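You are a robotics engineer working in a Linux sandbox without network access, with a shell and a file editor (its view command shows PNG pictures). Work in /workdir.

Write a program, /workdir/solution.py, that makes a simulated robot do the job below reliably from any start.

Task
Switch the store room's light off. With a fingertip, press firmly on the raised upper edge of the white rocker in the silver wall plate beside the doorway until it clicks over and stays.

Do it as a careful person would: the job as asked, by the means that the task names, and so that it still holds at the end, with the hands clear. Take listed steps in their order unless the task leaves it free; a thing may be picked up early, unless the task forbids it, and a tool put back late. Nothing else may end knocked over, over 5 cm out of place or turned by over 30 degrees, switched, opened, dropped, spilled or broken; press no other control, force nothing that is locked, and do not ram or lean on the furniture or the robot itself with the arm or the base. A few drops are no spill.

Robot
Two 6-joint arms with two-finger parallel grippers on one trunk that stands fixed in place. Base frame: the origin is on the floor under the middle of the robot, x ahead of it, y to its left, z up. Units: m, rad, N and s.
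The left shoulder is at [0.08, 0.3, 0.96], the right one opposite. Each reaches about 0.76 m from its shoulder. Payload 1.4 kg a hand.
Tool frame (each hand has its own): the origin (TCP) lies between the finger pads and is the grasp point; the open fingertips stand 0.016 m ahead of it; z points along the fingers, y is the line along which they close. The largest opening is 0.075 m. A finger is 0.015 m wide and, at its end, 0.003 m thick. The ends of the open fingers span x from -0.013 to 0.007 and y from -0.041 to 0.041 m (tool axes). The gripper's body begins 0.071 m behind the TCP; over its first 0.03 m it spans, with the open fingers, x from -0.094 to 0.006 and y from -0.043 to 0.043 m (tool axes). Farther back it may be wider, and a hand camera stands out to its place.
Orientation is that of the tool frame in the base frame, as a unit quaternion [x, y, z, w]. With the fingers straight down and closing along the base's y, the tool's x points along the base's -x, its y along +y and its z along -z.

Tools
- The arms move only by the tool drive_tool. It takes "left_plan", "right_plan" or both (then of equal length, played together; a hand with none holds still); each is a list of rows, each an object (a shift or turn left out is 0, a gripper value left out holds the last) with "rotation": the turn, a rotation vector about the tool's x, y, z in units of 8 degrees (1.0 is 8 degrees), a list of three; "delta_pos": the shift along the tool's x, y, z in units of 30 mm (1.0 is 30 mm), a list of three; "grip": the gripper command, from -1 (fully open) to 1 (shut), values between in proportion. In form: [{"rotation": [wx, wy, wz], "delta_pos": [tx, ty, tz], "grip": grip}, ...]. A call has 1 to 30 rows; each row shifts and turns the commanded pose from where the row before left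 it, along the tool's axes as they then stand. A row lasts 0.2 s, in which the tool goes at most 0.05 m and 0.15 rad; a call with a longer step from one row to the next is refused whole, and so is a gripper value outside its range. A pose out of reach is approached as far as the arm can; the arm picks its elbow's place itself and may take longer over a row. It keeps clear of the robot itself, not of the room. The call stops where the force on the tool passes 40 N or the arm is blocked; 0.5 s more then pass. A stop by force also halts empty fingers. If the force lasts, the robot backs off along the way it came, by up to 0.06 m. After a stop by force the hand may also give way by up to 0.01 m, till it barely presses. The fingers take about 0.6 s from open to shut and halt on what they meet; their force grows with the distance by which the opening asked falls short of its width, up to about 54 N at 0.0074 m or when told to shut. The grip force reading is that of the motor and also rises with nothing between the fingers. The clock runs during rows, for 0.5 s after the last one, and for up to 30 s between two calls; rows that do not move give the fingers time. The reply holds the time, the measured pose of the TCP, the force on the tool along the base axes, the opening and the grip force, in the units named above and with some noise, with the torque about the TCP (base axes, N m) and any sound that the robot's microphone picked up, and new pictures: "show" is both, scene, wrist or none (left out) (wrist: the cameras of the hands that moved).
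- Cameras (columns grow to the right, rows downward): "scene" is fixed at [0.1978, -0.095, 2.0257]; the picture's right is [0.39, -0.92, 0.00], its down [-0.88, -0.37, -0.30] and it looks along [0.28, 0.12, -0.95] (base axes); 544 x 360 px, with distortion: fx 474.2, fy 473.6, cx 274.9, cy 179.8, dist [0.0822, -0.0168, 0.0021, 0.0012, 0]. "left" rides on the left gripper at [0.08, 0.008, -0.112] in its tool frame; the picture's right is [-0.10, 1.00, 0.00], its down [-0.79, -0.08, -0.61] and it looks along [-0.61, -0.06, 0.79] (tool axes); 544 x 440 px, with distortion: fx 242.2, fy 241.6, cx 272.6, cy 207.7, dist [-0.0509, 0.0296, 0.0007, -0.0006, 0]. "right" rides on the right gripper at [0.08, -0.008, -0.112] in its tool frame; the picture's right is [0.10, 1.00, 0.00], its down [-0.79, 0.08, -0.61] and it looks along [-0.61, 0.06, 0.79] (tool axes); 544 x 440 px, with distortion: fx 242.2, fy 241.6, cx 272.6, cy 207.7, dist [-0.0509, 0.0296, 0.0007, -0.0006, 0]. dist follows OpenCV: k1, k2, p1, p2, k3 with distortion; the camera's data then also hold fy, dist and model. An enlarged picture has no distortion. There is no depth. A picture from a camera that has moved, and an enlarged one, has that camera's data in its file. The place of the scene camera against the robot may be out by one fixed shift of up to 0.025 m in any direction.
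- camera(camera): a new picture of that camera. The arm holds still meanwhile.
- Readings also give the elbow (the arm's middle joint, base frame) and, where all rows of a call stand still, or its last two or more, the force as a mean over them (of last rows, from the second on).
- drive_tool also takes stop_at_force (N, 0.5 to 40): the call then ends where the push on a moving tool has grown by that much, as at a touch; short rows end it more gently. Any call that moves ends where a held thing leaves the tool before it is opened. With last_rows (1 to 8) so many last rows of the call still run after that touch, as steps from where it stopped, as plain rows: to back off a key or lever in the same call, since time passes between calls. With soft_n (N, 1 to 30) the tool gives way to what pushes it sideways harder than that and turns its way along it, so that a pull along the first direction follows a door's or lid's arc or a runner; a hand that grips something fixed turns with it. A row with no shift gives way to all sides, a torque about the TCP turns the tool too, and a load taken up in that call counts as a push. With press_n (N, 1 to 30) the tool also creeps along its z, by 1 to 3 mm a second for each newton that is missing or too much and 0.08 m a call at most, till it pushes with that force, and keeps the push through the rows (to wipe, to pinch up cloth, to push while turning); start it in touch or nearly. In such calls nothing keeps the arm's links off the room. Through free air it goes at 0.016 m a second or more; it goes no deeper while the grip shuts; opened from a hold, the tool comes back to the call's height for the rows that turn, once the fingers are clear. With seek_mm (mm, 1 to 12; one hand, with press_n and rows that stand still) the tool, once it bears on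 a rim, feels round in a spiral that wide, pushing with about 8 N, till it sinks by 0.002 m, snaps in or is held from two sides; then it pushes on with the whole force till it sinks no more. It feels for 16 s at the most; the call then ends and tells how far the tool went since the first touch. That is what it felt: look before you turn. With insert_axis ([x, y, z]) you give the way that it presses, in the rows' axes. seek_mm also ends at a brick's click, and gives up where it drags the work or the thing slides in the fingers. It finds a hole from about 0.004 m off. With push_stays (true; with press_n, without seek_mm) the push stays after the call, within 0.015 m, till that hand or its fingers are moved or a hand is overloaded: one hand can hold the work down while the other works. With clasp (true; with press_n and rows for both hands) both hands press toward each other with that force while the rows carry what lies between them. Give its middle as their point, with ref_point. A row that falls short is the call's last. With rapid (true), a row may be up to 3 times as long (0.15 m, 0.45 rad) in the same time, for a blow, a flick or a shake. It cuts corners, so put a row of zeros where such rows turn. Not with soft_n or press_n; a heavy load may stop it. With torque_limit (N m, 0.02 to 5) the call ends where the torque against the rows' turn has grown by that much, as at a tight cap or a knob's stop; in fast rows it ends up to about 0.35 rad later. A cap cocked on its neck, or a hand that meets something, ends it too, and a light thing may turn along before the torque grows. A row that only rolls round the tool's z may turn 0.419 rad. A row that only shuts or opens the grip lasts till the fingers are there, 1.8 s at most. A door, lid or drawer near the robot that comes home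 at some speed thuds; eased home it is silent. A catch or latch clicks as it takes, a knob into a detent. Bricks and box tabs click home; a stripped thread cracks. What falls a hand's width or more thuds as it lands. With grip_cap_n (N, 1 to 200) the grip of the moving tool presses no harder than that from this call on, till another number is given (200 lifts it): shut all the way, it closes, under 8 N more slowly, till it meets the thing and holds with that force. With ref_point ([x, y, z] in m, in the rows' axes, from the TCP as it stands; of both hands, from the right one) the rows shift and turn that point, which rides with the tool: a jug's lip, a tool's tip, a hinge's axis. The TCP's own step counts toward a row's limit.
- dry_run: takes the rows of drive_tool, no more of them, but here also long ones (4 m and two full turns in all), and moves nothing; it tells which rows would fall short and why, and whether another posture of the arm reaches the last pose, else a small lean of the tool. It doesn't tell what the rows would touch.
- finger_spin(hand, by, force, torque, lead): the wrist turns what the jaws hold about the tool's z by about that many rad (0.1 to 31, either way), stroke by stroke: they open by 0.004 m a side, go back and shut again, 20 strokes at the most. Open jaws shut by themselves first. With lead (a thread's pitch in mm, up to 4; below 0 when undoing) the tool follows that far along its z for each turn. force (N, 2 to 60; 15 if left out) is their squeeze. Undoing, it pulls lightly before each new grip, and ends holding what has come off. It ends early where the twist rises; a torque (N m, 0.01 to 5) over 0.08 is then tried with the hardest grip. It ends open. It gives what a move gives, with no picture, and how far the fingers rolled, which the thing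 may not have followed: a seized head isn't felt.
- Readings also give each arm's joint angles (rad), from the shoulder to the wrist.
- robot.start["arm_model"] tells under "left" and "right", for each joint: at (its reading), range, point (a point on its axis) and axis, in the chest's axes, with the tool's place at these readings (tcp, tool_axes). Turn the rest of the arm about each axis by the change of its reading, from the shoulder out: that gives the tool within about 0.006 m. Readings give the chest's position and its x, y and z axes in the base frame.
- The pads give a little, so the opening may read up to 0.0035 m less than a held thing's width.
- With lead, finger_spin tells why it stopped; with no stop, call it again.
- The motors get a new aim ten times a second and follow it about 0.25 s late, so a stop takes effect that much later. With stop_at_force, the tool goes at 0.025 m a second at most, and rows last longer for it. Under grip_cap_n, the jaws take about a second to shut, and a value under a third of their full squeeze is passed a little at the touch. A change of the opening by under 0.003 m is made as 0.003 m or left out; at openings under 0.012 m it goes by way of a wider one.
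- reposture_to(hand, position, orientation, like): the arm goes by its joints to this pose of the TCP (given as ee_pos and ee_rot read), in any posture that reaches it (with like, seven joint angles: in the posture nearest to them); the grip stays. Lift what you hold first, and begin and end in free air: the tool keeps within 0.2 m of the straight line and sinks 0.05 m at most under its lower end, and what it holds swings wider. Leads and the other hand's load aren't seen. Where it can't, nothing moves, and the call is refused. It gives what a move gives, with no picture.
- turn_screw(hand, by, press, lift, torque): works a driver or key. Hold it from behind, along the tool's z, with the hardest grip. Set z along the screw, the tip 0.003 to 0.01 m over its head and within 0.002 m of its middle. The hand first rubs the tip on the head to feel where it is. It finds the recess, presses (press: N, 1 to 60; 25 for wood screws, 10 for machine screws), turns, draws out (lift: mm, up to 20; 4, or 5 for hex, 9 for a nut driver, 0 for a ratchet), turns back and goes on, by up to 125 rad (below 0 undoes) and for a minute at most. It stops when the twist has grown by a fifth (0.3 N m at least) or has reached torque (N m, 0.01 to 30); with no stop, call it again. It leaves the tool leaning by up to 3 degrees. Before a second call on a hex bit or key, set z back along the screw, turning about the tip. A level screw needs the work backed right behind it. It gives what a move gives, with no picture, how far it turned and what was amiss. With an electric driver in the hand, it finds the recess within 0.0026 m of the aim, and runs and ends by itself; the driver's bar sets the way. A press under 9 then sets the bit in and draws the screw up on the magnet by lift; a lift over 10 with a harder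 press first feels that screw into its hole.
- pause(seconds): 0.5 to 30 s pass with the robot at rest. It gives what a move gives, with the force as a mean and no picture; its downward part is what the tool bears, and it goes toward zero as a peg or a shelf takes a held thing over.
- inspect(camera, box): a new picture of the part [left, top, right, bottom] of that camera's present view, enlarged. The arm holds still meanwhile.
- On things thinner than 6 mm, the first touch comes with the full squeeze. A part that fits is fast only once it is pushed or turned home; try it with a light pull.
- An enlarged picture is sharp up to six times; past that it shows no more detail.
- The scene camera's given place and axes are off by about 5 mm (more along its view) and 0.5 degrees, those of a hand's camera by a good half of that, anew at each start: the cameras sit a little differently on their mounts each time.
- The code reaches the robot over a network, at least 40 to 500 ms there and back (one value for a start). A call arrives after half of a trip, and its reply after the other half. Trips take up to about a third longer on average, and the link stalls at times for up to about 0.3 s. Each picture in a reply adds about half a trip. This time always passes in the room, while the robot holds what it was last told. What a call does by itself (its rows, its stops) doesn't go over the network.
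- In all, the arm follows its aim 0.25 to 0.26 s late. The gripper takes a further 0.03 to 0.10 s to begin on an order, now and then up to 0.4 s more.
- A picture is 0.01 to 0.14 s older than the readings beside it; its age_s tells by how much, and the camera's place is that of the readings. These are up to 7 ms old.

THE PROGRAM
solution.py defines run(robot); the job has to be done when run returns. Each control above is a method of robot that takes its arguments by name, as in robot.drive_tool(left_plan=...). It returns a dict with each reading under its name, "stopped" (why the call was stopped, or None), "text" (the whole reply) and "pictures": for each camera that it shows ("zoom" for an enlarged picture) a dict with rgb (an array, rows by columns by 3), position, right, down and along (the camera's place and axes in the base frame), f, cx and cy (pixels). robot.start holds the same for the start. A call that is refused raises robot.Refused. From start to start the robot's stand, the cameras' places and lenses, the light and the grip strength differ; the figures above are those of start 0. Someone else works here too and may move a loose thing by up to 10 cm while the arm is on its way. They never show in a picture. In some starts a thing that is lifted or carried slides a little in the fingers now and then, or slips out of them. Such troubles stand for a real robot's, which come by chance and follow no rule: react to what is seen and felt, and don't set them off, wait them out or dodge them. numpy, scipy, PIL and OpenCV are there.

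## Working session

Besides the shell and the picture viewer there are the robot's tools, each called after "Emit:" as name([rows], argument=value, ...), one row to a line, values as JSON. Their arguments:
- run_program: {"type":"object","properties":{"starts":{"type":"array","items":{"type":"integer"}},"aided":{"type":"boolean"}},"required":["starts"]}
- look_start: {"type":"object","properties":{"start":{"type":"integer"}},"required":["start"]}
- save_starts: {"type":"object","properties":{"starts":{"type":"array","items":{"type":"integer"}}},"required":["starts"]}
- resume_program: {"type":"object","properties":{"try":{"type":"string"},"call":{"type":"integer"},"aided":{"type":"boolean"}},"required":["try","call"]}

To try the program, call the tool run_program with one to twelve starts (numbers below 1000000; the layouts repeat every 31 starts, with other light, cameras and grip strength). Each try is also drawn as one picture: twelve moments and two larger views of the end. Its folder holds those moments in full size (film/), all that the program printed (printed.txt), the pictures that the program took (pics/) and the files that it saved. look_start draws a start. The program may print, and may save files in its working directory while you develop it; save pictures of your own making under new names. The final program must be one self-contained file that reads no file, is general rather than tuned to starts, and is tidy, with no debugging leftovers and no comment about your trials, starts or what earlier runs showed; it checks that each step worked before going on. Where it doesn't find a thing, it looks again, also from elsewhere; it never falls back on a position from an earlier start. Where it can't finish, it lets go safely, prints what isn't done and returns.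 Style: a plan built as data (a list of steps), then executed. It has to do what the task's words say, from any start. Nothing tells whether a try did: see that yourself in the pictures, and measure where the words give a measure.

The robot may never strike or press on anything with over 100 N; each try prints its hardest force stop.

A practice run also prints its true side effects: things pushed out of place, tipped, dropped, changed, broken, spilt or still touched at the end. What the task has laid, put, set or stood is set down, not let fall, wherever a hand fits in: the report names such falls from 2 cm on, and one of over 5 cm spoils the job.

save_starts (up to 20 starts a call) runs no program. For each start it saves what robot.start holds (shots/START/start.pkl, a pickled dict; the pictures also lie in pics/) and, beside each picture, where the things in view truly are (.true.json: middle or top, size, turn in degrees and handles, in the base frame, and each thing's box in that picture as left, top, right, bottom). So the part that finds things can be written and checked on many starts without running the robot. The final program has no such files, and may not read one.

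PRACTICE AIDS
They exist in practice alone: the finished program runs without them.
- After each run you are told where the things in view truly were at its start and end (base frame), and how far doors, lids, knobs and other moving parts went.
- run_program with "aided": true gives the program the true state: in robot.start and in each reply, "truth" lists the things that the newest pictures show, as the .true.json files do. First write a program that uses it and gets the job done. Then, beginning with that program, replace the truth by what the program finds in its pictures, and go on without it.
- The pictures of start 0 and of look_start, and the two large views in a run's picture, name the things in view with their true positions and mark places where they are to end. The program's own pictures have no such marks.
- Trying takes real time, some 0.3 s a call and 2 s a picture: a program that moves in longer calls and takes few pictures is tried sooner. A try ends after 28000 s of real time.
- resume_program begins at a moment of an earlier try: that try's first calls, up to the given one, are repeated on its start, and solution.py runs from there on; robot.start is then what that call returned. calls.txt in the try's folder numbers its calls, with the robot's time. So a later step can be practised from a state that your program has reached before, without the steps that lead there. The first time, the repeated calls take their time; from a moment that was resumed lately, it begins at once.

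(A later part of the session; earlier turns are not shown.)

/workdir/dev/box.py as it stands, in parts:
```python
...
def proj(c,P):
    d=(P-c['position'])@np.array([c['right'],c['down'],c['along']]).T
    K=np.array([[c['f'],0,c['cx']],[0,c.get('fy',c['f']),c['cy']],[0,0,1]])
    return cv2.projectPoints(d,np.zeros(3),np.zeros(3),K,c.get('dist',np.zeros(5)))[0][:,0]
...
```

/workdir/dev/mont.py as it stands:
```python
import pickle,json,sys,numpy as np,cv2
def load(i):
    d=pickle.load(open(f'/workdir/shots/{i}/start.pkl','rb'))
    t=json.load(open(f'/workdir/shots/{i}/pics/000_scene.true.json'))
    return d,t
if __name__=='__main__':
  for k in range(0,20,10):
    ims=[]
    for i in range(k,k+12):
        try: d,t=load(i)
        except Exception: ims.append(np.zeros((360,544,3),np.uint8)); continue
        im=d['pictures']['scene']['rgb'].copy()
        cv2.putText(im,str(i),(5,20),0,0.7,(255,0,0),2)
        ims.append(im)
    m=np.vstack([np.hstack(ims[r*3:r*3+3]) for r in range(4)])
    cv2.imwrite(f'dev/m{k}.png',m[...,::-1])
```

View /workdir/dev/a.png

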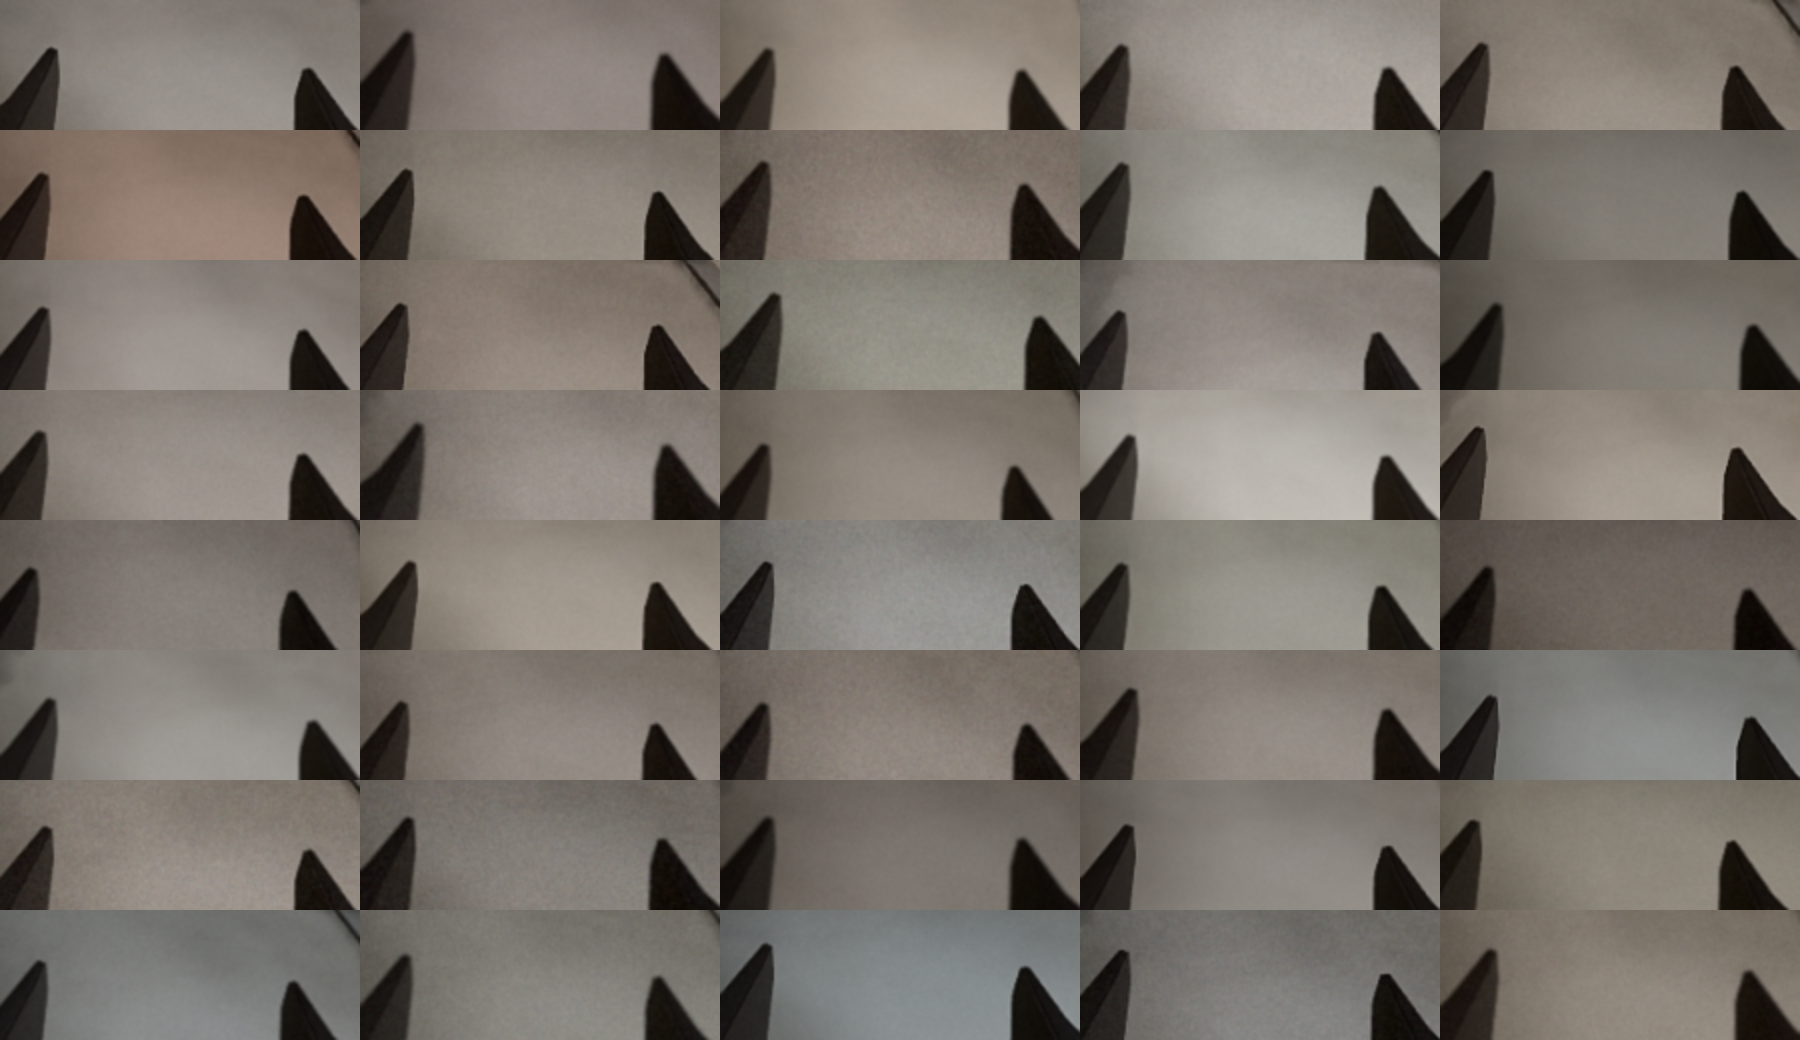

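```bash
cd /workdir; cat > dev/percept.py <<'E'
from dataclasses import dataclass

import cv2
import numpy as np
from scipy.ndimage import map_coordinates
from scipy.optimize import least_squares
from scipy.spatial.transform import Rotation

# The switch, in its own frame: origin in the middle of the plate's face,
# x into the wall, y to the left, z up.
PLATE_HALF = 0.042
PLATE_THICK = 0.010
ROCKER_HALF_WIDTH = 0.022
ROCKER_HALF_HEIGHT = 0.028
ROCKER_THICK = 0.007
TOP_OUT = np.radians(7)
TOP_IN = -TOP_OUT


@dataclass
class Switch:
    centre: np.ndarray
    axes: np.ndarray
    tilt: float = TOP_OUT
    match: float = 0.0

    def place(self, points):
        return self.centre + points @ self.axes.T


def on_rocker(y, z, tilt, depth=0.0):
    """A point of the rocker in the switch's frame, `depth` under its face."""
    x = depth - ROCKER_THICK / 2
    c, s = np.cos(tilt), np.sin(tilt)
    return np.array([c * x - s * z - ROCKER_THICK / 2, y, s * x + c * z])


def outline(tilt, from_above):
    """The edges that a camera sees (edge, end, xyz): first the rocker's four, then the plate's."""
    signs = [(-1, -1), (1, -1), (1, 1), (-1, 1)]
    rocker = [on_rocker(y * ROCKER_HALF_WIDTH, z * ROCKER_HALF_HEIGHT, tilt) for y, z in signs]
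    plate = [np.array([0, y * PLATE_HALF, z * PLATE_HALF]) for y, z in signs]
    edges = np.array([(ring[i], ring[(i + 1) % 4]) for ring in (rocker, plate) for i in range(4)])
    if from_above:
        edges[2] = [on_rocker(y * ROCKER_HALF_WIDTH, ROCKER_HALF_HEIGHT, tilt, ROCKER_THICK) for y in (1, -1)]
        edges[6, :, 0] = PLATE_THICK
    return edges


def along(edges, count):
    """Evenly spread points on each edge (edge, count, xyz)."""
    share = (0.06 + 0.88 * (np.arange(count) + 0.5) / count)[:, None]
    return edges[:, :1] * (1 - share) + edges[:, 1:] * share


class View:
    """A picture, freed of distortion, with its camera."""

    def __init__(self, picture):
        self.position = np.array(picture["position"], float)
        axes = np.array([picture["right"], picture["down"], picture["along"]], float)
        self.axes = Rotation.from_matrix(axes.T).as_matrix()
        self.focal = np.array([picture["f"], picture.get("fy", picture["f"])], float)
        self.middle = np.array([picture["cx"], picture["cy"]], float)
        self.grey = np.asarray(picture["rgb"], np.float32).mean(axis=2)
        self.size = np.array(self.grey.shape[::-1])
        if picture.get("dist") is not None:
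            lens = np.vstack([np.c_[np.diag(self.focal), self.middle], [0, 0, 1]])
            maps = cv2.initUndistortRectifyMap(lens, np.array(picture["dist"], float), None, lens,
                                               tuple(self.size), cv2.CV_32FC1)
            self.grey = cv2.remap(self.grey, *maps, cv2.INTER_CUBIC, borderMode=cv2.BORDER_REPLICATE)
        self._slopes = {}

    def project(self, points):
        local = (points - self.position) @ self.axes
        return local[..., :2] / np.maximum(local[..., 2:], 1e-3) * self.focal + self.middle

    def ray(self, pixel):
        """The way to a pixel, one metre long along the camera's axis."""
        return self.axes @ np.r_[(pixel - self.middle) / self.focal, 1]

    def holds(self, pixels):
        return np.all((pixels > 1) & (pixels < self.size - 2), axis=-1)

    def pixels_per_metre(self, point):
        return self.focal[0] / max((point - self.position) @ self.axes[:, 2], 0.05)

    def slopes(self, blur):
        """Brightness gradient (rows, columns, 2) in units of a faint but real edge."""
        blur = round(max(blur, 0.8), 1)
        if blur not in self._slopes:
            smooth = cv2.GaussianBlur(self.grey, (0, 0), blur)
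            slope = np.dstack(np.gradient(smooth)[::-1])
            grain = np.percentile(np.linalg.norm(slope, axis=2), 30)
            faint = 0.04 * np.percentile(smooth, 70) / (2.5 * blur)
            self._slopes[blur] = slope / np.hypot(3 * grain, faint)
        return self._slopes[blur]


def agreement(view, centres, axes, tilt, blur, count=4):
    """How well the picture's edges follow the outline of a switch at each of these centres (1 is best)."""
    slope = view.slopes(blur)
    edges = outline(tilt, view.position[2] > centres[:, 2].mean() + 0.1) @ axes.T
    pixels = view.project(centres[:, None, None] + along(edges, count))
    way = pixels[:, :, -1:] - pixels[:, :, :1]
    way /= np.linalg.norm(way, axis=-1, keepdims=True) + 1e-9
    index = np.clip(np.rint(pixels), 0, view.size - 1).astype(int)
    g = slope[index[..., 1], index[..., 0]]
    across = (g[..., 0] * way[..., 1] - g[..., 1] * way[..., 0]) ** 2
    lengthwise = (g[..., 0] * way[..., 0] + g[..., 1] * way[..., 1]) ** 2
    fit = (across - 3 * lengthwise) / (across + 3 * lengthwise + 1)
    return (fit * view.holds(pixels)).mean(axis=(1, 2))


def candidates(view, guess, spread, keep=6):
    """The most switch-like places within `spread` of the guess."""
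    step = float(np.clip(spread / 15, 0.003, 0.005))
    blur = 0.4 * step * view.pixels_per_metre(guess.centre)
    offset = guess.centre - view.position
    distance = np.linalg.norm(offset)
    frame = view.axes @ Rotation.align_vectors([offset @ view.axes], [[0, 0, 1]])[0].as_matrix()
    side = np.arange(-spread, spread + step / 2, step)
    sheet = np.stack(np.meshgrid(side, side), axis=-1).reshape(-1, 2) @ frame[:, :2].T
    found = []
    for reach in np.exp(np.arange(np.log(max(distance - spread, 0.07)), np.log(distance + spread), 0.05)):
        centres = view.position + reach * frame[:, 2] + sheet
        centres = centres[view.holds(view.project(centres))]
        if len(centres):
            scores = agreement(view, centres, guess.axes, guess.tilt, blur)
            found += [(scores[i], centres[i]) for i in np.argsort(-scores)[:3]]
    chosen = []
    for _, centre in sorted(found, key=lambda item: -item[0]):
        if len(chosen) < keep and all(np.linalg.norm(centre - other) > 2 * step for other in chosen):
            chosen.append(centre)
    return chosen


def edge_marks(view, switch, from_above, reach):
    """Where the picture's edges lie beside the outline: pixels, normals and trust, four to an edge."""
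    pixels = view.project(switch.place(along(outline(switch.tilt, from_above), 32)))
    way = pixels[:, -1] - pixels[:, 0]
    normals = np.repeat(way[:, ::-1] * [1, -1] / np.linalg.norm(way, axis=1, keepdims=True), 4, axis=0)
    pieces = pixels.reshape(-1, 8, 2)
    offsets = np.linspace(-reach, reach, 41)
    spots = pieces[:, :, None] + offsets[:, None] * normals[:, None, None]
    slope = view.slopes(1.0)
    across = sum(map_coordinates(slope[..., k], [spots[..., 1], spots[..., 0]], order=1) * normals[:, k, None, None]
                 for k in range(2))
    strength = np.abs(np.median(across, axis=1))
    peak = np.zeros_like(strength)
    peak[:, 1:-1] = strength[:, 1:-1] * (strength[:, 1:-1] >= np.maximum(strength[:, :-2], strength[:, 2:]))
    best = np.argmax(peak * np.exp(-(offsets / reach) ** 2), axis=1)
    height = peak[np.arange(len(best)), best]
    trust = height / np.hypot(height, 1) * view.holds(pieces).all(axis=1)
    return pieces.mean(axis=1) + offsets[best, None] * normals, normals, trust


def refine(view, switch):
    """Fit the switch's place and turn to the edges near its outline."""
    from_above = view.position[2] > switch.centre[2] + 0.1
    scale = view.pixels_per_metre(switch.centre)
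    pieces = along(outline(switch.tilt, from_above), 4).reshape(-1, 3)
    slack = np.repeat([np.hypot(0.3, 0.0003 * scale), np.hypot(0.3, 0.001 * scale)], 16)
    x = np.r_[switch.centre, Rotation.from_matrix(switch.axes).as_rotvec()]

    def posed(x):
        return Switch(x[:3].copy(), Rotation.from_rotvec(x[3:]).as_matrix(), switch.tilt)

    for reach in (0.006, 0.004, 0.003, 0.002):
        marks, normals, trust = edge_marks(view, posed(x), from_above, max(reach * scale, 1.5))
        loosen = reach / 0.002

        def misfit(x):
            miss = ((view.project(posed(x).place(pieces)) - marks) * normals).sum(axis=1) / (slack * loosen)
            return np.r_[trust * np.sign(miss) * np.sqrt(2 * np.log1p(miss ** 2 / 2)), x[3:] / np.radians(5)]

        x = least_squares(misfit, x, x_scale=[0.001] * 3 + [0.02] * 3, max_nfev=25).x
    fitted = posed(x)
    fitted.match = float(agreement(view, fitted.centre[None], fitted.axes, fitted.tilt, 0.0006 * scale, 16)[0])
    return fitted


def find_switch(view, guess, spread):
    fits = [refine(view, Switch(centre, guess.axes, guess.tilt)) for centre in candidates(view, guess, spread)]
    return max(fits, key=lambda fit: fit.match, default=None), fits
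E
cat > dev/t1.py <<'E'
import sys,time; sys.path.insert(0,'dev')
from mont import *
from percept import *
np.set_printoptions(precision=4,suppress=True,linewidth=160)
def draw(v,s,size=240,half=0.075):
    c=v.project(s.centre);h=half*v.pixels_per_metre(s.centre);k=size/2/h
    M=np.array([[k,0,size/2-k*c[0]],[0,k,size/2-k*c[1]]])
    im=cv2.cvtColor(np.clip(cv2.warpAffine(v.grey,M,(size,size),flags=cv2.INTER_CUBIC),0,255).astype(np.uint8),cv2.COLOR_GRAY2BGR)
    for p in v.project(s.place(along(outline(s.tilt,v.position[2]>s.centre[2]+.1),8))).reshape(-1,2):
        q=M@np.r_[p,1];cv2.circle(im,(int(round(q[0])),int(round(q[1]))),1,(0,0,255),-1)
    return im
if __name__=='__main__':
  ims=[]
  for i in range(40):
    d,t=load(i);c=np.array([x for x in t['things'] if 'switch' in x['name']][0]['centre'])+[.003,0,0]
    v=View(d['pictures']['scene']);t0=time.time()
    s,fits=find_switch(v,Switch(np.array([.55,0,1.25]),np.eye(3)),0.35)
    print(i,s.centre-c,np.degrees(Rotation.from_matrix(s.axes).as_rotvec()).round(1),round(s.match,2),[round(f.match,2) for f in fits],round(time.time()-t0,1))
    ims.append(draw(v,s))
  cv2.imwrite('dev/a.png',np.vstack([np.hstack(ims[r*8:r*8+8]) for r in range(5)]))
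E
python dev/t1.py
```

```text
0 [ 0.0137  0.0081 -0.0006] [ 0.4 -2.3 -1.2] 0.76 [0.75, 0.64, 0.76, 0.75, 0.54, 0.63] 1.9
1 [ 0.0054 -0.0088  0.0224] [ 0.1 -3.4 -1.1] 0.86 [0.68, 0.86, 0.85, 0.69, 0.86, 0.61] 1.6
2 [-0.0402 -0.3504 -0.1554] [-0.3 -4.1 -2. ] 0.68 [0.37, 0.24, 0.68, 0.49, 0.36, 0.41] 1.3
3 [-0.007  -0.0081 -0.0019] [-0.5 -1.6 -1.8] 0.83 [0.83, 0.83, 0.83, 0.83, 0.58, 0.83] 1.3
4 [ 0.0027  0.0119 -0.0126] [-0.2  2.  -0.3] 0.69 [0.69, 0.69, 0.68, 0.69, 0.62, 0.46] 1.2
5 [0.0201 0.0001 0.0041] [-0.1 -2.4 -1.9] 0.85 [0.84, 0.84, 0.84, 0.72, 0.85, 0.53] 1.2
6 [ 0.0111 -0.0099  0.0071] [-0.7  4.1 -0. ] 0.82 [0.82, 0.77, 0.81, 0.55, 0.77, 0.76] 1.3
7 [ 0.0078  0.0084 -0.0057] [ 0.  -1.7 -0.3] 0.75 [0.75, 0.75, 0.55, 0.74, 0.75, 0.68] 1.3
8 [ 0.0196 -0.0073  0.0229] [-1.6 -3.3 -1. ] 0.87 [0.86, 0.87, 0.84, 0.87, 0.87, 0.68] 1.4
9 [ 0.02   -0.0021 -0.0023] [-0.8 -3.  -2. ] 0.79 [0.78, 0.62, 0.76, 0.77, 0.76, 0.79] 1.4
10 [ 0.0156  0.0055 -0.0043] [-1.5 -2.2 -2.2] 0.89 [0.89, 0.89, 0.89, 0.8, 0.89, 0.69] 1.5
11 [-0.0203 -0.0057 -0.0078] [-0.1 -1.3 -0.3] 0.75 [0.74, 0.75, 0.75, 0.75, 0.74, 0.52] 1.3
12 [-0.063  -0.4506 -1.2203] [ 3.9 -2.9  2.2] 0.67 [0.67, 0.64, 0.65, 0.63, 0.49, 0.66] 1.3
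13 [-0.0059 -0.0079 -0.0005] [-0.4 -1.9 -1.3] 0.77 [0.77, 0.77, 0.77, 0.77, 0.51, 0.77] 1.4
14 [ 0.0154 -0.0073  0.0011] [-2.4 -2.3 -2.3] 0.81 [0.81, 0.8, 0.8, 0.7, 0.7, 0.8] 1.2
15 [-0.0045  0.0086  0.0197] [ 0.1 -2.2 -0.5] 0.88 [0.88, 0.87, 0.87, 0.87, 0.87, 0.87] 1.4
16 [0.0211 0.0081 0.0066] [-0.1 -2.4 -0.7] 0.77 [0.76, 0.77, 0.77, 0.77, 0.76, 0.57] 1.4
17 [0.0059 0.0028 0.0158] [-1.5 -3.1 -0.8] 0.86 [0.85, 0.86, 0.84, 0.67, 0.84, 0.63] 1.6
18 [ 0.0096 -0.0147  0.0016] [ 1.3 -2.2  0.5] 0.58 [0.38, 0.45, 0.43, 0.4, 0.38, 0.58] 1.3
19 [ 0.0156 -0.016   0.0107] [-0.4 -2.8 -2.3] 0.84 [0.83, 0.84, 0.83, 0.83, 0.66, 0.51] 1.3
20 [ 0.0071 -0.0063  0.0005] [-0.4 -1.9 -1.6] 0.78 [0.78, 0.65, 0.61, 0.77, 0.77, 0.78] 1.3
21 [ 0.0109  0.009  -0.0052] [-1.1 -2.4 -2. ] 0.76 [0.75, 0.76, 0.65, 0.75, 0.48, 0.53] 1.2
22 [ 0.0025 -0.0179 -0.0081] [-0.1 -1.   0.7] 0.82 [0.82, 0.82, 0.81, 0.59, 0.82, 0.81] 1.4
23 [ 0.0164  0.0065 -0.0069] [-0.7 -1.7 -2.5] 0.78 [0.77, 0.78, 0.77, 0.69, 0.76, 0.56] 1.3
24 [0.0146 0.0039 0.0025] [-0.6 -2.4 -1.9] 0.88 [0.88, 0.86, 0.87, 0.85, 0.88, 0.84] 1.3
25 [ 0.0085  0.0033 -0.0004] [ 0.2 -1.5 -0.2] 0.79 [0.79, 0.79, 0.79, 0.6, 0.79, 0.53] 1.3
26 [0.0018 0.018  0.0018] [ 0.3 -1.3  0.2] 0.79 [0.79, 0.79, 0.79, 0.67, 0.79, 0.53] 1.3
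27 [-0.0139  0.0083  0.0005] [-0.1  4.5  0.4] 0.8 [0.75, 0.75, 0.75, 0.8, 0.58, 0.75] 1.4
28 [ 0.0072  0.0057 -0.001 ] [-0.1 -1.6 -0.6] 0.8 [0.6, 0.8, 0.79, 0.8, 0.8, 0.55] 1.3
29 [-0.0056 -0.0109  0.005 ] [-0.8 -2.4 -1.7] 0.74 [0.74, 0.72, 0.65, 0.65, 0.74, 0.64] 1.3
30 [ 0.0153 -0.0045 -0.0029] [-0.1 -1.8  0.7] 0.73 [0.73, 0.72, 0.72, 0.53, 0.73, 0.73] 1.3
31 [ 0.0044 -0.0052 -0.0112] [-0.7 -2.6 -1.9] 0.76 [0.72, 0.73, 0.68, 0.6, 0.4, 0.76] 1.8
32 [-0.0056 -0.0075  0.0084] [-0.3 -2.6 -1.7] 0.87 [0.86, 0.86, 0.87, 0.86, 0.87, 0.64] 1.9
33 [ 0.0051  0.0048 -0.0032] [-0.5 -1.1 -1.2] 0.78 [0.77, 0.6, 0.76, 0.78, 0.55, 0.58] 1.3
34 [ 0.0025 -0.0156 -0.002 ] [-0.4 -3.4 -2.5] 0.7 [0.7, 0.7, 0.69, 0.53, 0.55, 0.53] 1.2
35 [ 0.0033  0.0177 -0.0104] [ 0.8 -1.5  0.7] 0.77 [0.77, 0.76, 0.76, 0.77, 0.59, 0.69] 1.4
36 [0.0058 0.021  0.006 ] [-1.3 -2.7 -0.3] 0.86 [0.85, 0.85, 0.85, 0.86, 0.85, 0.86] 1.4
37 [ 0.0013 -0.0046 -0.0028] [-0.5 -2.5 -1.6] 0.78 [0.78, 0.77, 0.77, 0.77, 0.54, 0.56] 1.2
38 [-0.0022 -0.0152 -0.0094] [-2.2 -1.8 -2.2] 0.88 [0.87, 0.87, 0.88, 0.68, 0.87, 0.68] 1.4
39 [-0.0168  0.0044  0.0079] [-2.9 -2.4 -1.2] 0.85 [0.85, 0.85, 0.68, 0.66, 0.62, 0.84] 1.5
```

View /workdir/dev/a.png

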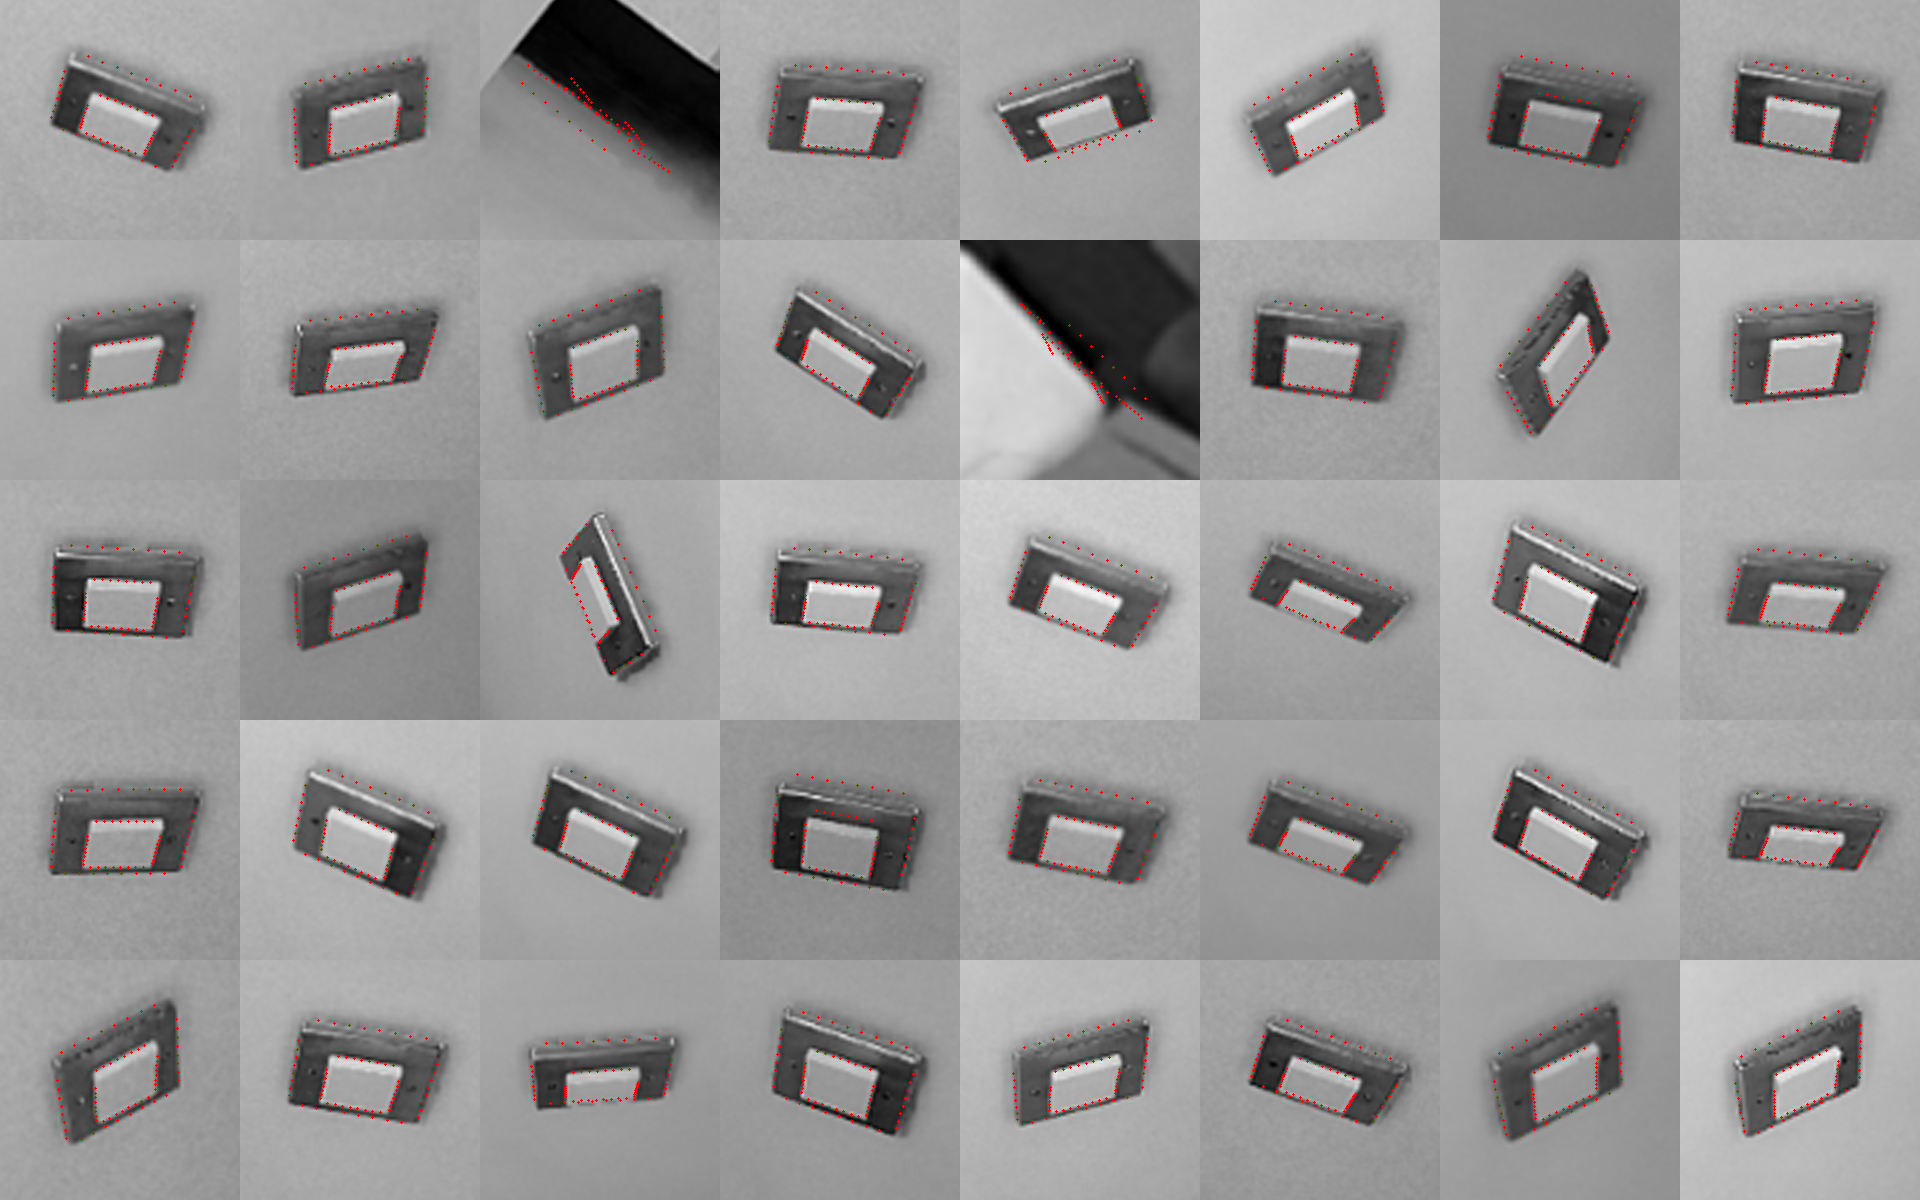

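```bash
cd /workdir; python - <<'E'
s=open('dev/percept.py').read()
s=s.replace("PLATE_THICK = 0.010","PLATE_THICK = 0.008")
s=s.replace('''    return (fit * view.holds(pixels)).mean(axis=(1, 2))
''','''    around = view.project(centres[:, None] + BARE_WALL @ axes.T)
    clutter = (view.sample(slope, around) ** 2).sum(axis=-1)
    clutter = clutter / (clutter + 2) * view.holds(around)
    return (fit * view.holds(pixels)).mean(axis=(1, 2)) - 0.6 * clutter.mean(axis=1)
''')
s=s.replace('''    index = np.clip(np.rint(pixels), 0, view.size - 1).astype(int)
    g = slope[index[..., 1], index[..., 0]]
''','''    g = view.sample(slope, pixels)
''')
s=s.replace('''    def pixels_per_metre(''','''    def sample(self, image, pixels):
        index = np.clip(np.rint(pixels), 0, self.size - 1).astype(int)
        return image[index[..., 1], index[..., 0]]

    def pixels_per_metre(''')
s=s.replace('''TOP_IN = -TOP_OUT
''','''TOP_IN = -TOP_OUT
BARE_WALL = np.array([(0.004, side * y, z) for side in (-1, 1) for y in (0.062, 0.08) for z in (-0.04, 0, 0.04)])
''')
s=s.replace('''        centres = centres[view.holds(view.project(centres))]
''','''        sight = centres - view.position
        facing = sight @ guess.axes[:, 0] > 0.1 * np.linalg.norm(sight, axis=1)
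        centres = centres[facing & view.holds(view.project(centres))]
''')
s=s.replace("x[3:] / np.radians(5)]","x[3:] / np.radians(5),\n                         (x[:3] - switch.centre) / 0.05]")
open('dev/percept.py','w').write(s)
E
python dev/t1.py | awk '{print}' | cut -c1-120
cat > dev/t2.py <<'E'
import sys,time,pickle; sys.path.insert(0,'dev')
from t1 import *
ims=[]
for run,c in (('003_start0',[.589,-.1,1.293]),('004_start1',[.66,-.05,1.275])):
  for r in pickle.load(open(f'runs/{run}/log.pkl','rb')):
    if 'right' not in r.get('pictures',{}) or r['t']==0: continue
    v=View(r['pictures']['right']);t0=time.time()
    s,fits=find_switch(v,Switch(np.array(c),np.eye(3)),0.05)
    if s is None: print('none');continue
    print(r['right_ee_pos'],s.centre,np.degrees(Rotation.from_matrix(s.axes).as_rotvec()).round(1),round(s.match,2),[round(f.match,2) for f in fits],round(time.time()-t0,1))
    ims.append(draw(v,s,300))
ims+=[ims[0]*0]*(-len(ims)%7)
cv2.imwrite('dev/b.png',np.vstack([np.hstack(ims[r:r+7]) for r in range(0,len(ims),7)]))
E
python dev/t2.py
```

```text
0 [ 0.0136  0.0081 -0.0004] [ 0.3 -2.2 -0.9] 0.76 [0.63, 0.76, 0.76, 0.75, 0.64, 0.75] 2.0
1 [ 0.0085 -0.0097  0.0176] [ 0.1 -2.8 -0.6] 0.84 [0.63, 0.65, 0.84, 0.69, 0.67, 0.84] 1.4
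2 [-0.0049  0.0129 -0.0059] [-0.9 -1.5 -1.2] 0.67 [0.66, 0.67, 0.33, 0.58, 0.37, 0.43] 0.5
3 [-0.0084 -0.0078  0.0003] [-0.6 -1.8 -1. ] 0.87 [0.87, 0.87, 0.87, 0.65, 0.82, 0.64] 1.7
4 [ 0.0014  0.0116 -0.0095] [-0.3  2.1 -0.2] 0.7 [0.69, 0.68, 0.68, 0.7, 0.65, 0.5] 1.1
5 [0.0177 0.0006 0.0096] [-0.2 -2.3 -1.7] 0.86 [0.85, 0.86, 0.86, 0.78, 0.77, 0.85] 1.3
6 [ 0.0077 -0.0095  0.0135] [-0.6  4.7 -0. ] 0.81 [0.8, 0.79, 0.81, 0.59, 0.78, 0.78] 1.6
7 [ 0.0056  0.0084 -0.002 ] [ 0.  -1.9 -0.1] 0.78 [0.78, 0.56, 0.78, 0.75, 0.58, 0.78] 1.6
8 [ 0.0197 -0.0074  0.0227] [-1.7 -3.5 -0.8] 0.88 [0.88, 0.87, 0.87, 0.87, 0.7, 0.87] 1.6
9 [ 0.0191 -0.0018 -0.0009] [-0.5 -2.8 -1.5] 0.78 [0.78, 0.63, 0.78, 0.78, 0.77, 0.61] 1.4
10 [ 0.0138  0.0062 -0.0016] [-1.6 -2.1 -1.7] 0.88 [0.88, 0.88, 0.88, 0.8, 0.8, 0.88] 1.8
11 [-0.0179 -0.0052 -0.0129] [-0.4 -1.2  0.8] 0.79 [0.78, 0.79, 0.78, 0.77, 0.78, 0.79] 1.2
12 [0.0067 0.0161 0.0341] [-0.4 -3.4  0.6] 0.58 [0.57, 0.58, 0.56, 0.58, 0.48, 0.48] 1.0
13 [-0.0081 -0.0078  0.003 ] [-0.3 -2.  -1.2] 0.78 [0.77, 0.78, 0.55, 0.78, 0.75, 0.78] 1.7
14 [ 0.0169 -0.0082 -0.0021] [-2.1 -1.4 -3. ] 0.83 [0.8, 0.79, 0.71, 0.7, 0.69, 0.83] 1.2
15 [-0.0049  0.0087  0.0202] [-0.1 -2.4 -0.4] 0.89 [0.88, 0.88, 0.89, 0.88, 0.88, 0.87] 1.7
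16 [0.0169 0.0085 0.0131] [-0.2 -2.6 -0.2] 0.82 [0.81, 0.81, 0.8, 0.82, 0.79, 0.51] 1.7
17 [0.0118 0.0001 0.0057] [-0.4 -2.6 -1. ] 0.84 [0.83, 0.83, 0.84, 0.69, 0.71, 0.84] 1.6
18 [ 0.0129 -0.0133 -0.0079] [ 1.3 -2.5  1.2] 0.57 [0.56, 0.55, 0.51, 0.48, 0.45, 0.57] 1.1
19 [ 0.0145 -0.0159  0.0131] [-0.4 -2.7 -2.6] 0.86 [0.86, 0.86, 0.85, 0.85, 0.69, 0.58] 1.4
20 [ 0.0052 -0.0062  0.0041] [-0.6 -2.  -1. ] 0.82 [0.81, 0.67, 0.64, 0.82, 0.81, 0.67] 1.3
21 [0.0086 0.0096 0.0016] [-1.  -2.6 -0.7] 0.77 [0.77, 0.77, 0.71, 0.75, 0.6, 0.7] 0.9
22 [ 0.0044 -0.0175 -0.0111] [ 0.2 -1.2  0.9] 0.85 [0.85, 0.85, 0.85, 0.84, 0.84, 0.58] 1.5
23 [ 0.017   0.0064 -0.0081] [-1.1 -2.3 -1.9] 0.78 [0.77, 0.77, 0.77, 0.78, 0.71, 0.71] 1.2
24 [0.0105 0.0047 0.0098] [ 0.2 -1.7 -1.2] 0.85 [0.85, 0.85, 0.85, 0.85, 0.81, 0.85] 1.6
25 [ 0.0104  0.0036 -0.0036] [ 0.4 -1.7  0.2] 0.83 [0.82, 0.82, 0.83, 0.82, 0.81, 0.67] 1.5
26 [ 0.0032  0.0181 -0.0011] [ 0.5 -1.6  0.5] 0.82 [0.81, 0.81, 0.67, 0.82, 0.79, 0.68] 1.3
27 [-0.0126  0.0085 -0.0061] [ 0.2 -1.2  0.5] 0.75 [0.74, 0.74, 0.75, 0.69, 0.75, 0.74] 1.8
28 [0.0048 0.0059 0.0029] [-0.4 -1.8 -1.1] 0.81 [0.58, 0.8, 0.81, 0.81, 0.8, 0.73] 1.6
29 [-0.0051 -0.011   0.0038] [-0.8 -2.2 -1.6] 0.81 [0.81, 0.81, 0.71, 0.71, 0.81, 0.8] 1.1
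30 [ 0.0179 -0.004  -0.0077] [-0.  -1.9  0.9] 0.76 [0.75, 0.74, 0.65, 0.66, 0.65, 0.76] 1.3
31 [-0.0004 -0.0041  0.0077] [ 1.5  4.2 -0.9] 0.73 [0.72, 0.73, 0.73, 0.73, 0.72, 0.69] 1.1
32 [-0.009  -0.0058  0.0138] [-0.4 -2.7 -0.9] 0.87 [0.84, 0.84, 0.87, 0.83, 0.64, 0.85] 1.7
33 [-0.0036  0.0056  0.0154] [-0.4  4.6 -0.8] 0.84 [0.83, 0.6, 0.83, 0.61, 0.83, 0.84] 1.6
34 [ 0.0016 -0.0154  0.0004] [-0.4 -3.1 -2.5] 0.69 [0.69, 0.58, 0.69, 0.69, 0.57, 0.21] 1.0
35 [ 0.0031  0.0176 -0.0102] [ 0.9 -1.8  0.9] 0.8 [0.79, 0.8, 0.8, 0.79, 0.55, 0.79] 1.6
36 [0.0062 0.0209 0.0054] [-1.4 -2.6 -0.2] 0.86 [0.85, 0.85, 0.85, 0.84, 0.86, 0.85] 1.4
37 [ 0.0007 -0.0045 -0.0015] [-0.6 -2.3 -1.5] 0.84 [0.83, 0.83, 0.82, 0.84, 0.83, 0.47] 1.2
38 [-0.003  -0.0148 -0.0078] [-2.5 -1.6 -1.9] 0.87 [0.87, 0.87, 0.68, 0.86, 0.87, 0.68] 1.6
39 [-0.0219  0.007   0.0176] [-2.8 -2.6 -0.5] 0.85 [0.85, 0.85, 0.67, 0.66, 0.85, 0.71] 1.5
[0.3628, -0.22, 1.2163] [ 0.6832 -0.0588  1.3182] [ 4.9 -0.9  3. ] 0.21 [0.13, 0.19, 0.21, 0.17, 0.19, 0.13] 0.2
[0.3857, -0.0992, 1.2958] [ 0.5881 -0.0976  1.3055] [ 4.3 -0.3  0.7] 0.6 [0.6, 0.6, 0.6, 0.6, 0.41, 0.45] 0.2
[0.4634, -0.0997, 1.3139] [ 0.5897 -0.0984  1.3071] [ 4.5  2.8 -2.2] 0.69 [0.67, 0.68, 0.68, 0.67, 0.69, 0.69] 0.2
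[0.4647, -0.0992, 1.3128] [ 0.59   -0.0977  1.3072] [3.6 2.1 1.7] 0.69 [0.68, 0.68, 0.69, 0.68, 0.68, 0.67] 0.2
[0.4686, -0.1008, 1.3115] [ 0.5895 -0.0983  1.307 ] [ 4.2  5.3 -2.4] 0.68 [0.64, 0.63, 0.68, 0.48, 0.68, 0.62] 0.2
[0.4823, -0.1009, 1.3037] [ 0.5899 -0.0989  1.3075] [ 4.4  2.9 -2.4] 0.61 [0.56, 0.57, 0.61, 0.49, 0.43, 0.34] 0.2
[0.4307, -0.0986, 1.3207] [ 0.588  -0.0951  1.3066] [3.4 5.8 1.9] 0.81 [0.8, 0.8, 0.78, 0.81, 0.7, 0.44] 0.2
[0.3597, -0.2001, 1.2653] [ 0.6554 -0.0481  1.2441] [-1.5  2.9 -1. ] 0.77 [0.76, 0.65, 0.77, 0.7, 0.52, 0.71] 0.2
[0.4563, -0.0523, 1.3147] [ 0.6554 -0.0533  1.26  ] [-2.7  6.3  3. ] 0.8 [0.79, 0.69, 0.79, 0.8, 0.53, 0.79] 0.2
[0.513, -0.0542, 1.3134] [ 0.6674 -0.0487  1.2737] [-2.3  2.9 -1.9] 0.3 [0.3, 0.3, 0.3, 0.19, 0.3, 0.19] 0.2
[0.5533, -0.0549, 1.3072] [ 0.6697 -0.0483  1.2671] [-2.2  3.1  0.7] 0.52 [0.48, 0.51, 0.51, 0.52, 0.45, 0.52] 0.2
[0.5827, -0.0545, 1.3088] [ 0.6693 -0.049   1.2696] [-2.4  4.   0.5] 0.63 [0.62, 0.55, 0.63, 0.62, 0.53, 0.62] 0.2
[0.586, -0.0541, 1.3099] [ 0.669  -0.0494  1.2695] [-2.2  3.9  0.7] 0.62 [0.62, 0.62, 0.56, 0.62, 0.62, 0.62] 0.2
[0.5909, -0.0543, 1.3105] [ 0.6694 -0.0494  1.2698] [-2.3  3.4 -0.1] 0.64 [0.64, 0.63, 0.56, 0.64, 0.63, 0.55] 0.2
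[0.5949, -0.0544, 1.3094] [ 0.669  -0.0494  1.2701] [-2.5  3.8  0.3] 0.78 [0.77, 0.77, 0.62, 0.77, 0.61, 0.78] 0.2
[0.5984, -0.0541, 1.3094] [ 0.669  -0.0497  1.2704] [-2.2  3.9  0.8] 0.77 [0.77, 0.77, 0.61, 0.77, 0.61, 0.77] 0.2
[0.6017, -0.0542, 1.3103] [ 0.6685 -0.0494  1.2707] [-2.3  3.8 -0.1] 0.77 [0.77, 0.77, 0.63, 0.76, 0.36, 0.59] 0.2
[0.6059, -0.0538, 1.3103] [ 0.6686 -0.0495  1.2709] [-2.4  3.8  0.4] 0.79 [0.79, 0.79, 0.79, 0.79, 0.64, 0.65] 0.2
[0.6094, -0.0545, 1.3102] [ 0.6684 -0.0497  1.2709] [-2.3  3.7  0.1] 0.79 [0.79, 0.66, 0.79, 0.65, 0.79, 0.63] 0.2
[0.6144, -0.0541, 1.3106] [ 0.6682 -0.0499  1.2715] [-2.4  4.   0.5] 0.78 [0.64, 0.78, 0.65, 0.66, 0.78, 0.4] 0.2
[0.618, -0.0553, 1.31] [ 0.6691 -0.0498  1.272 ] [-2.3  3.6  0.6] 0.81 [0.65, 0.77, 0.66, 0.81, 0.54, 0.41] 0.2
[0.6219, -0.0549, 1.3104] [ 0.6687 -0.0497  1.2722] [-2.6  4.   0.5] 0.8 [0.8, 0.66, 0.66, 0.8, 0.66, 0.28] 0.3
[0.6257, -0.0553, 1.3114] [ 0.6685 -0.0497  1.2722] [-2.1  3.5  0.8] 0.78 [0.78, 0.78, 0.65, 0.65, 0.41, 0.38] 0.2
[0.6293, -0.0554, 1.3105] [ 0.6683 -0.05    1.2724] [-2.4  3.9  0.7] 0.78 [0.78, 0.78, 0.65, 0.65, 0.78, 0.78] 0.2
[0.6334, -0.0547, 1.3109] [ 0.6684 -0.0498  1.2727] [-2.4  4.1  0.7] 0.77 [0.76, 0.67, 0.69, 0.77, 0.68, 0.68] 0.3
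[0.6378, -0.0551, 1.3095] [ 0.669  -0.0499  1.2737] [-2.2  3.4  1.7] 0.86 [0.85, 0.65, 0.86, 0.66, 0.84, 0.67] 0.2
[0.5841, -0.0547, 1.3043] [ 0.6671 -0.0481  1.2723] [-2.1  3.3  0.3] 0.79 [0.79, 0.57, 0.79, 0.63, 0.79, 0.64] 0.2
[0.4559, -0.0529, 1.3145] [ 0.6542 -0.0543  1.2546] [-3.1  3.3  1.5] 0.79 [0.78, 0.79, 0.78, 0.78, 0.74, 0.55] 0.3
```

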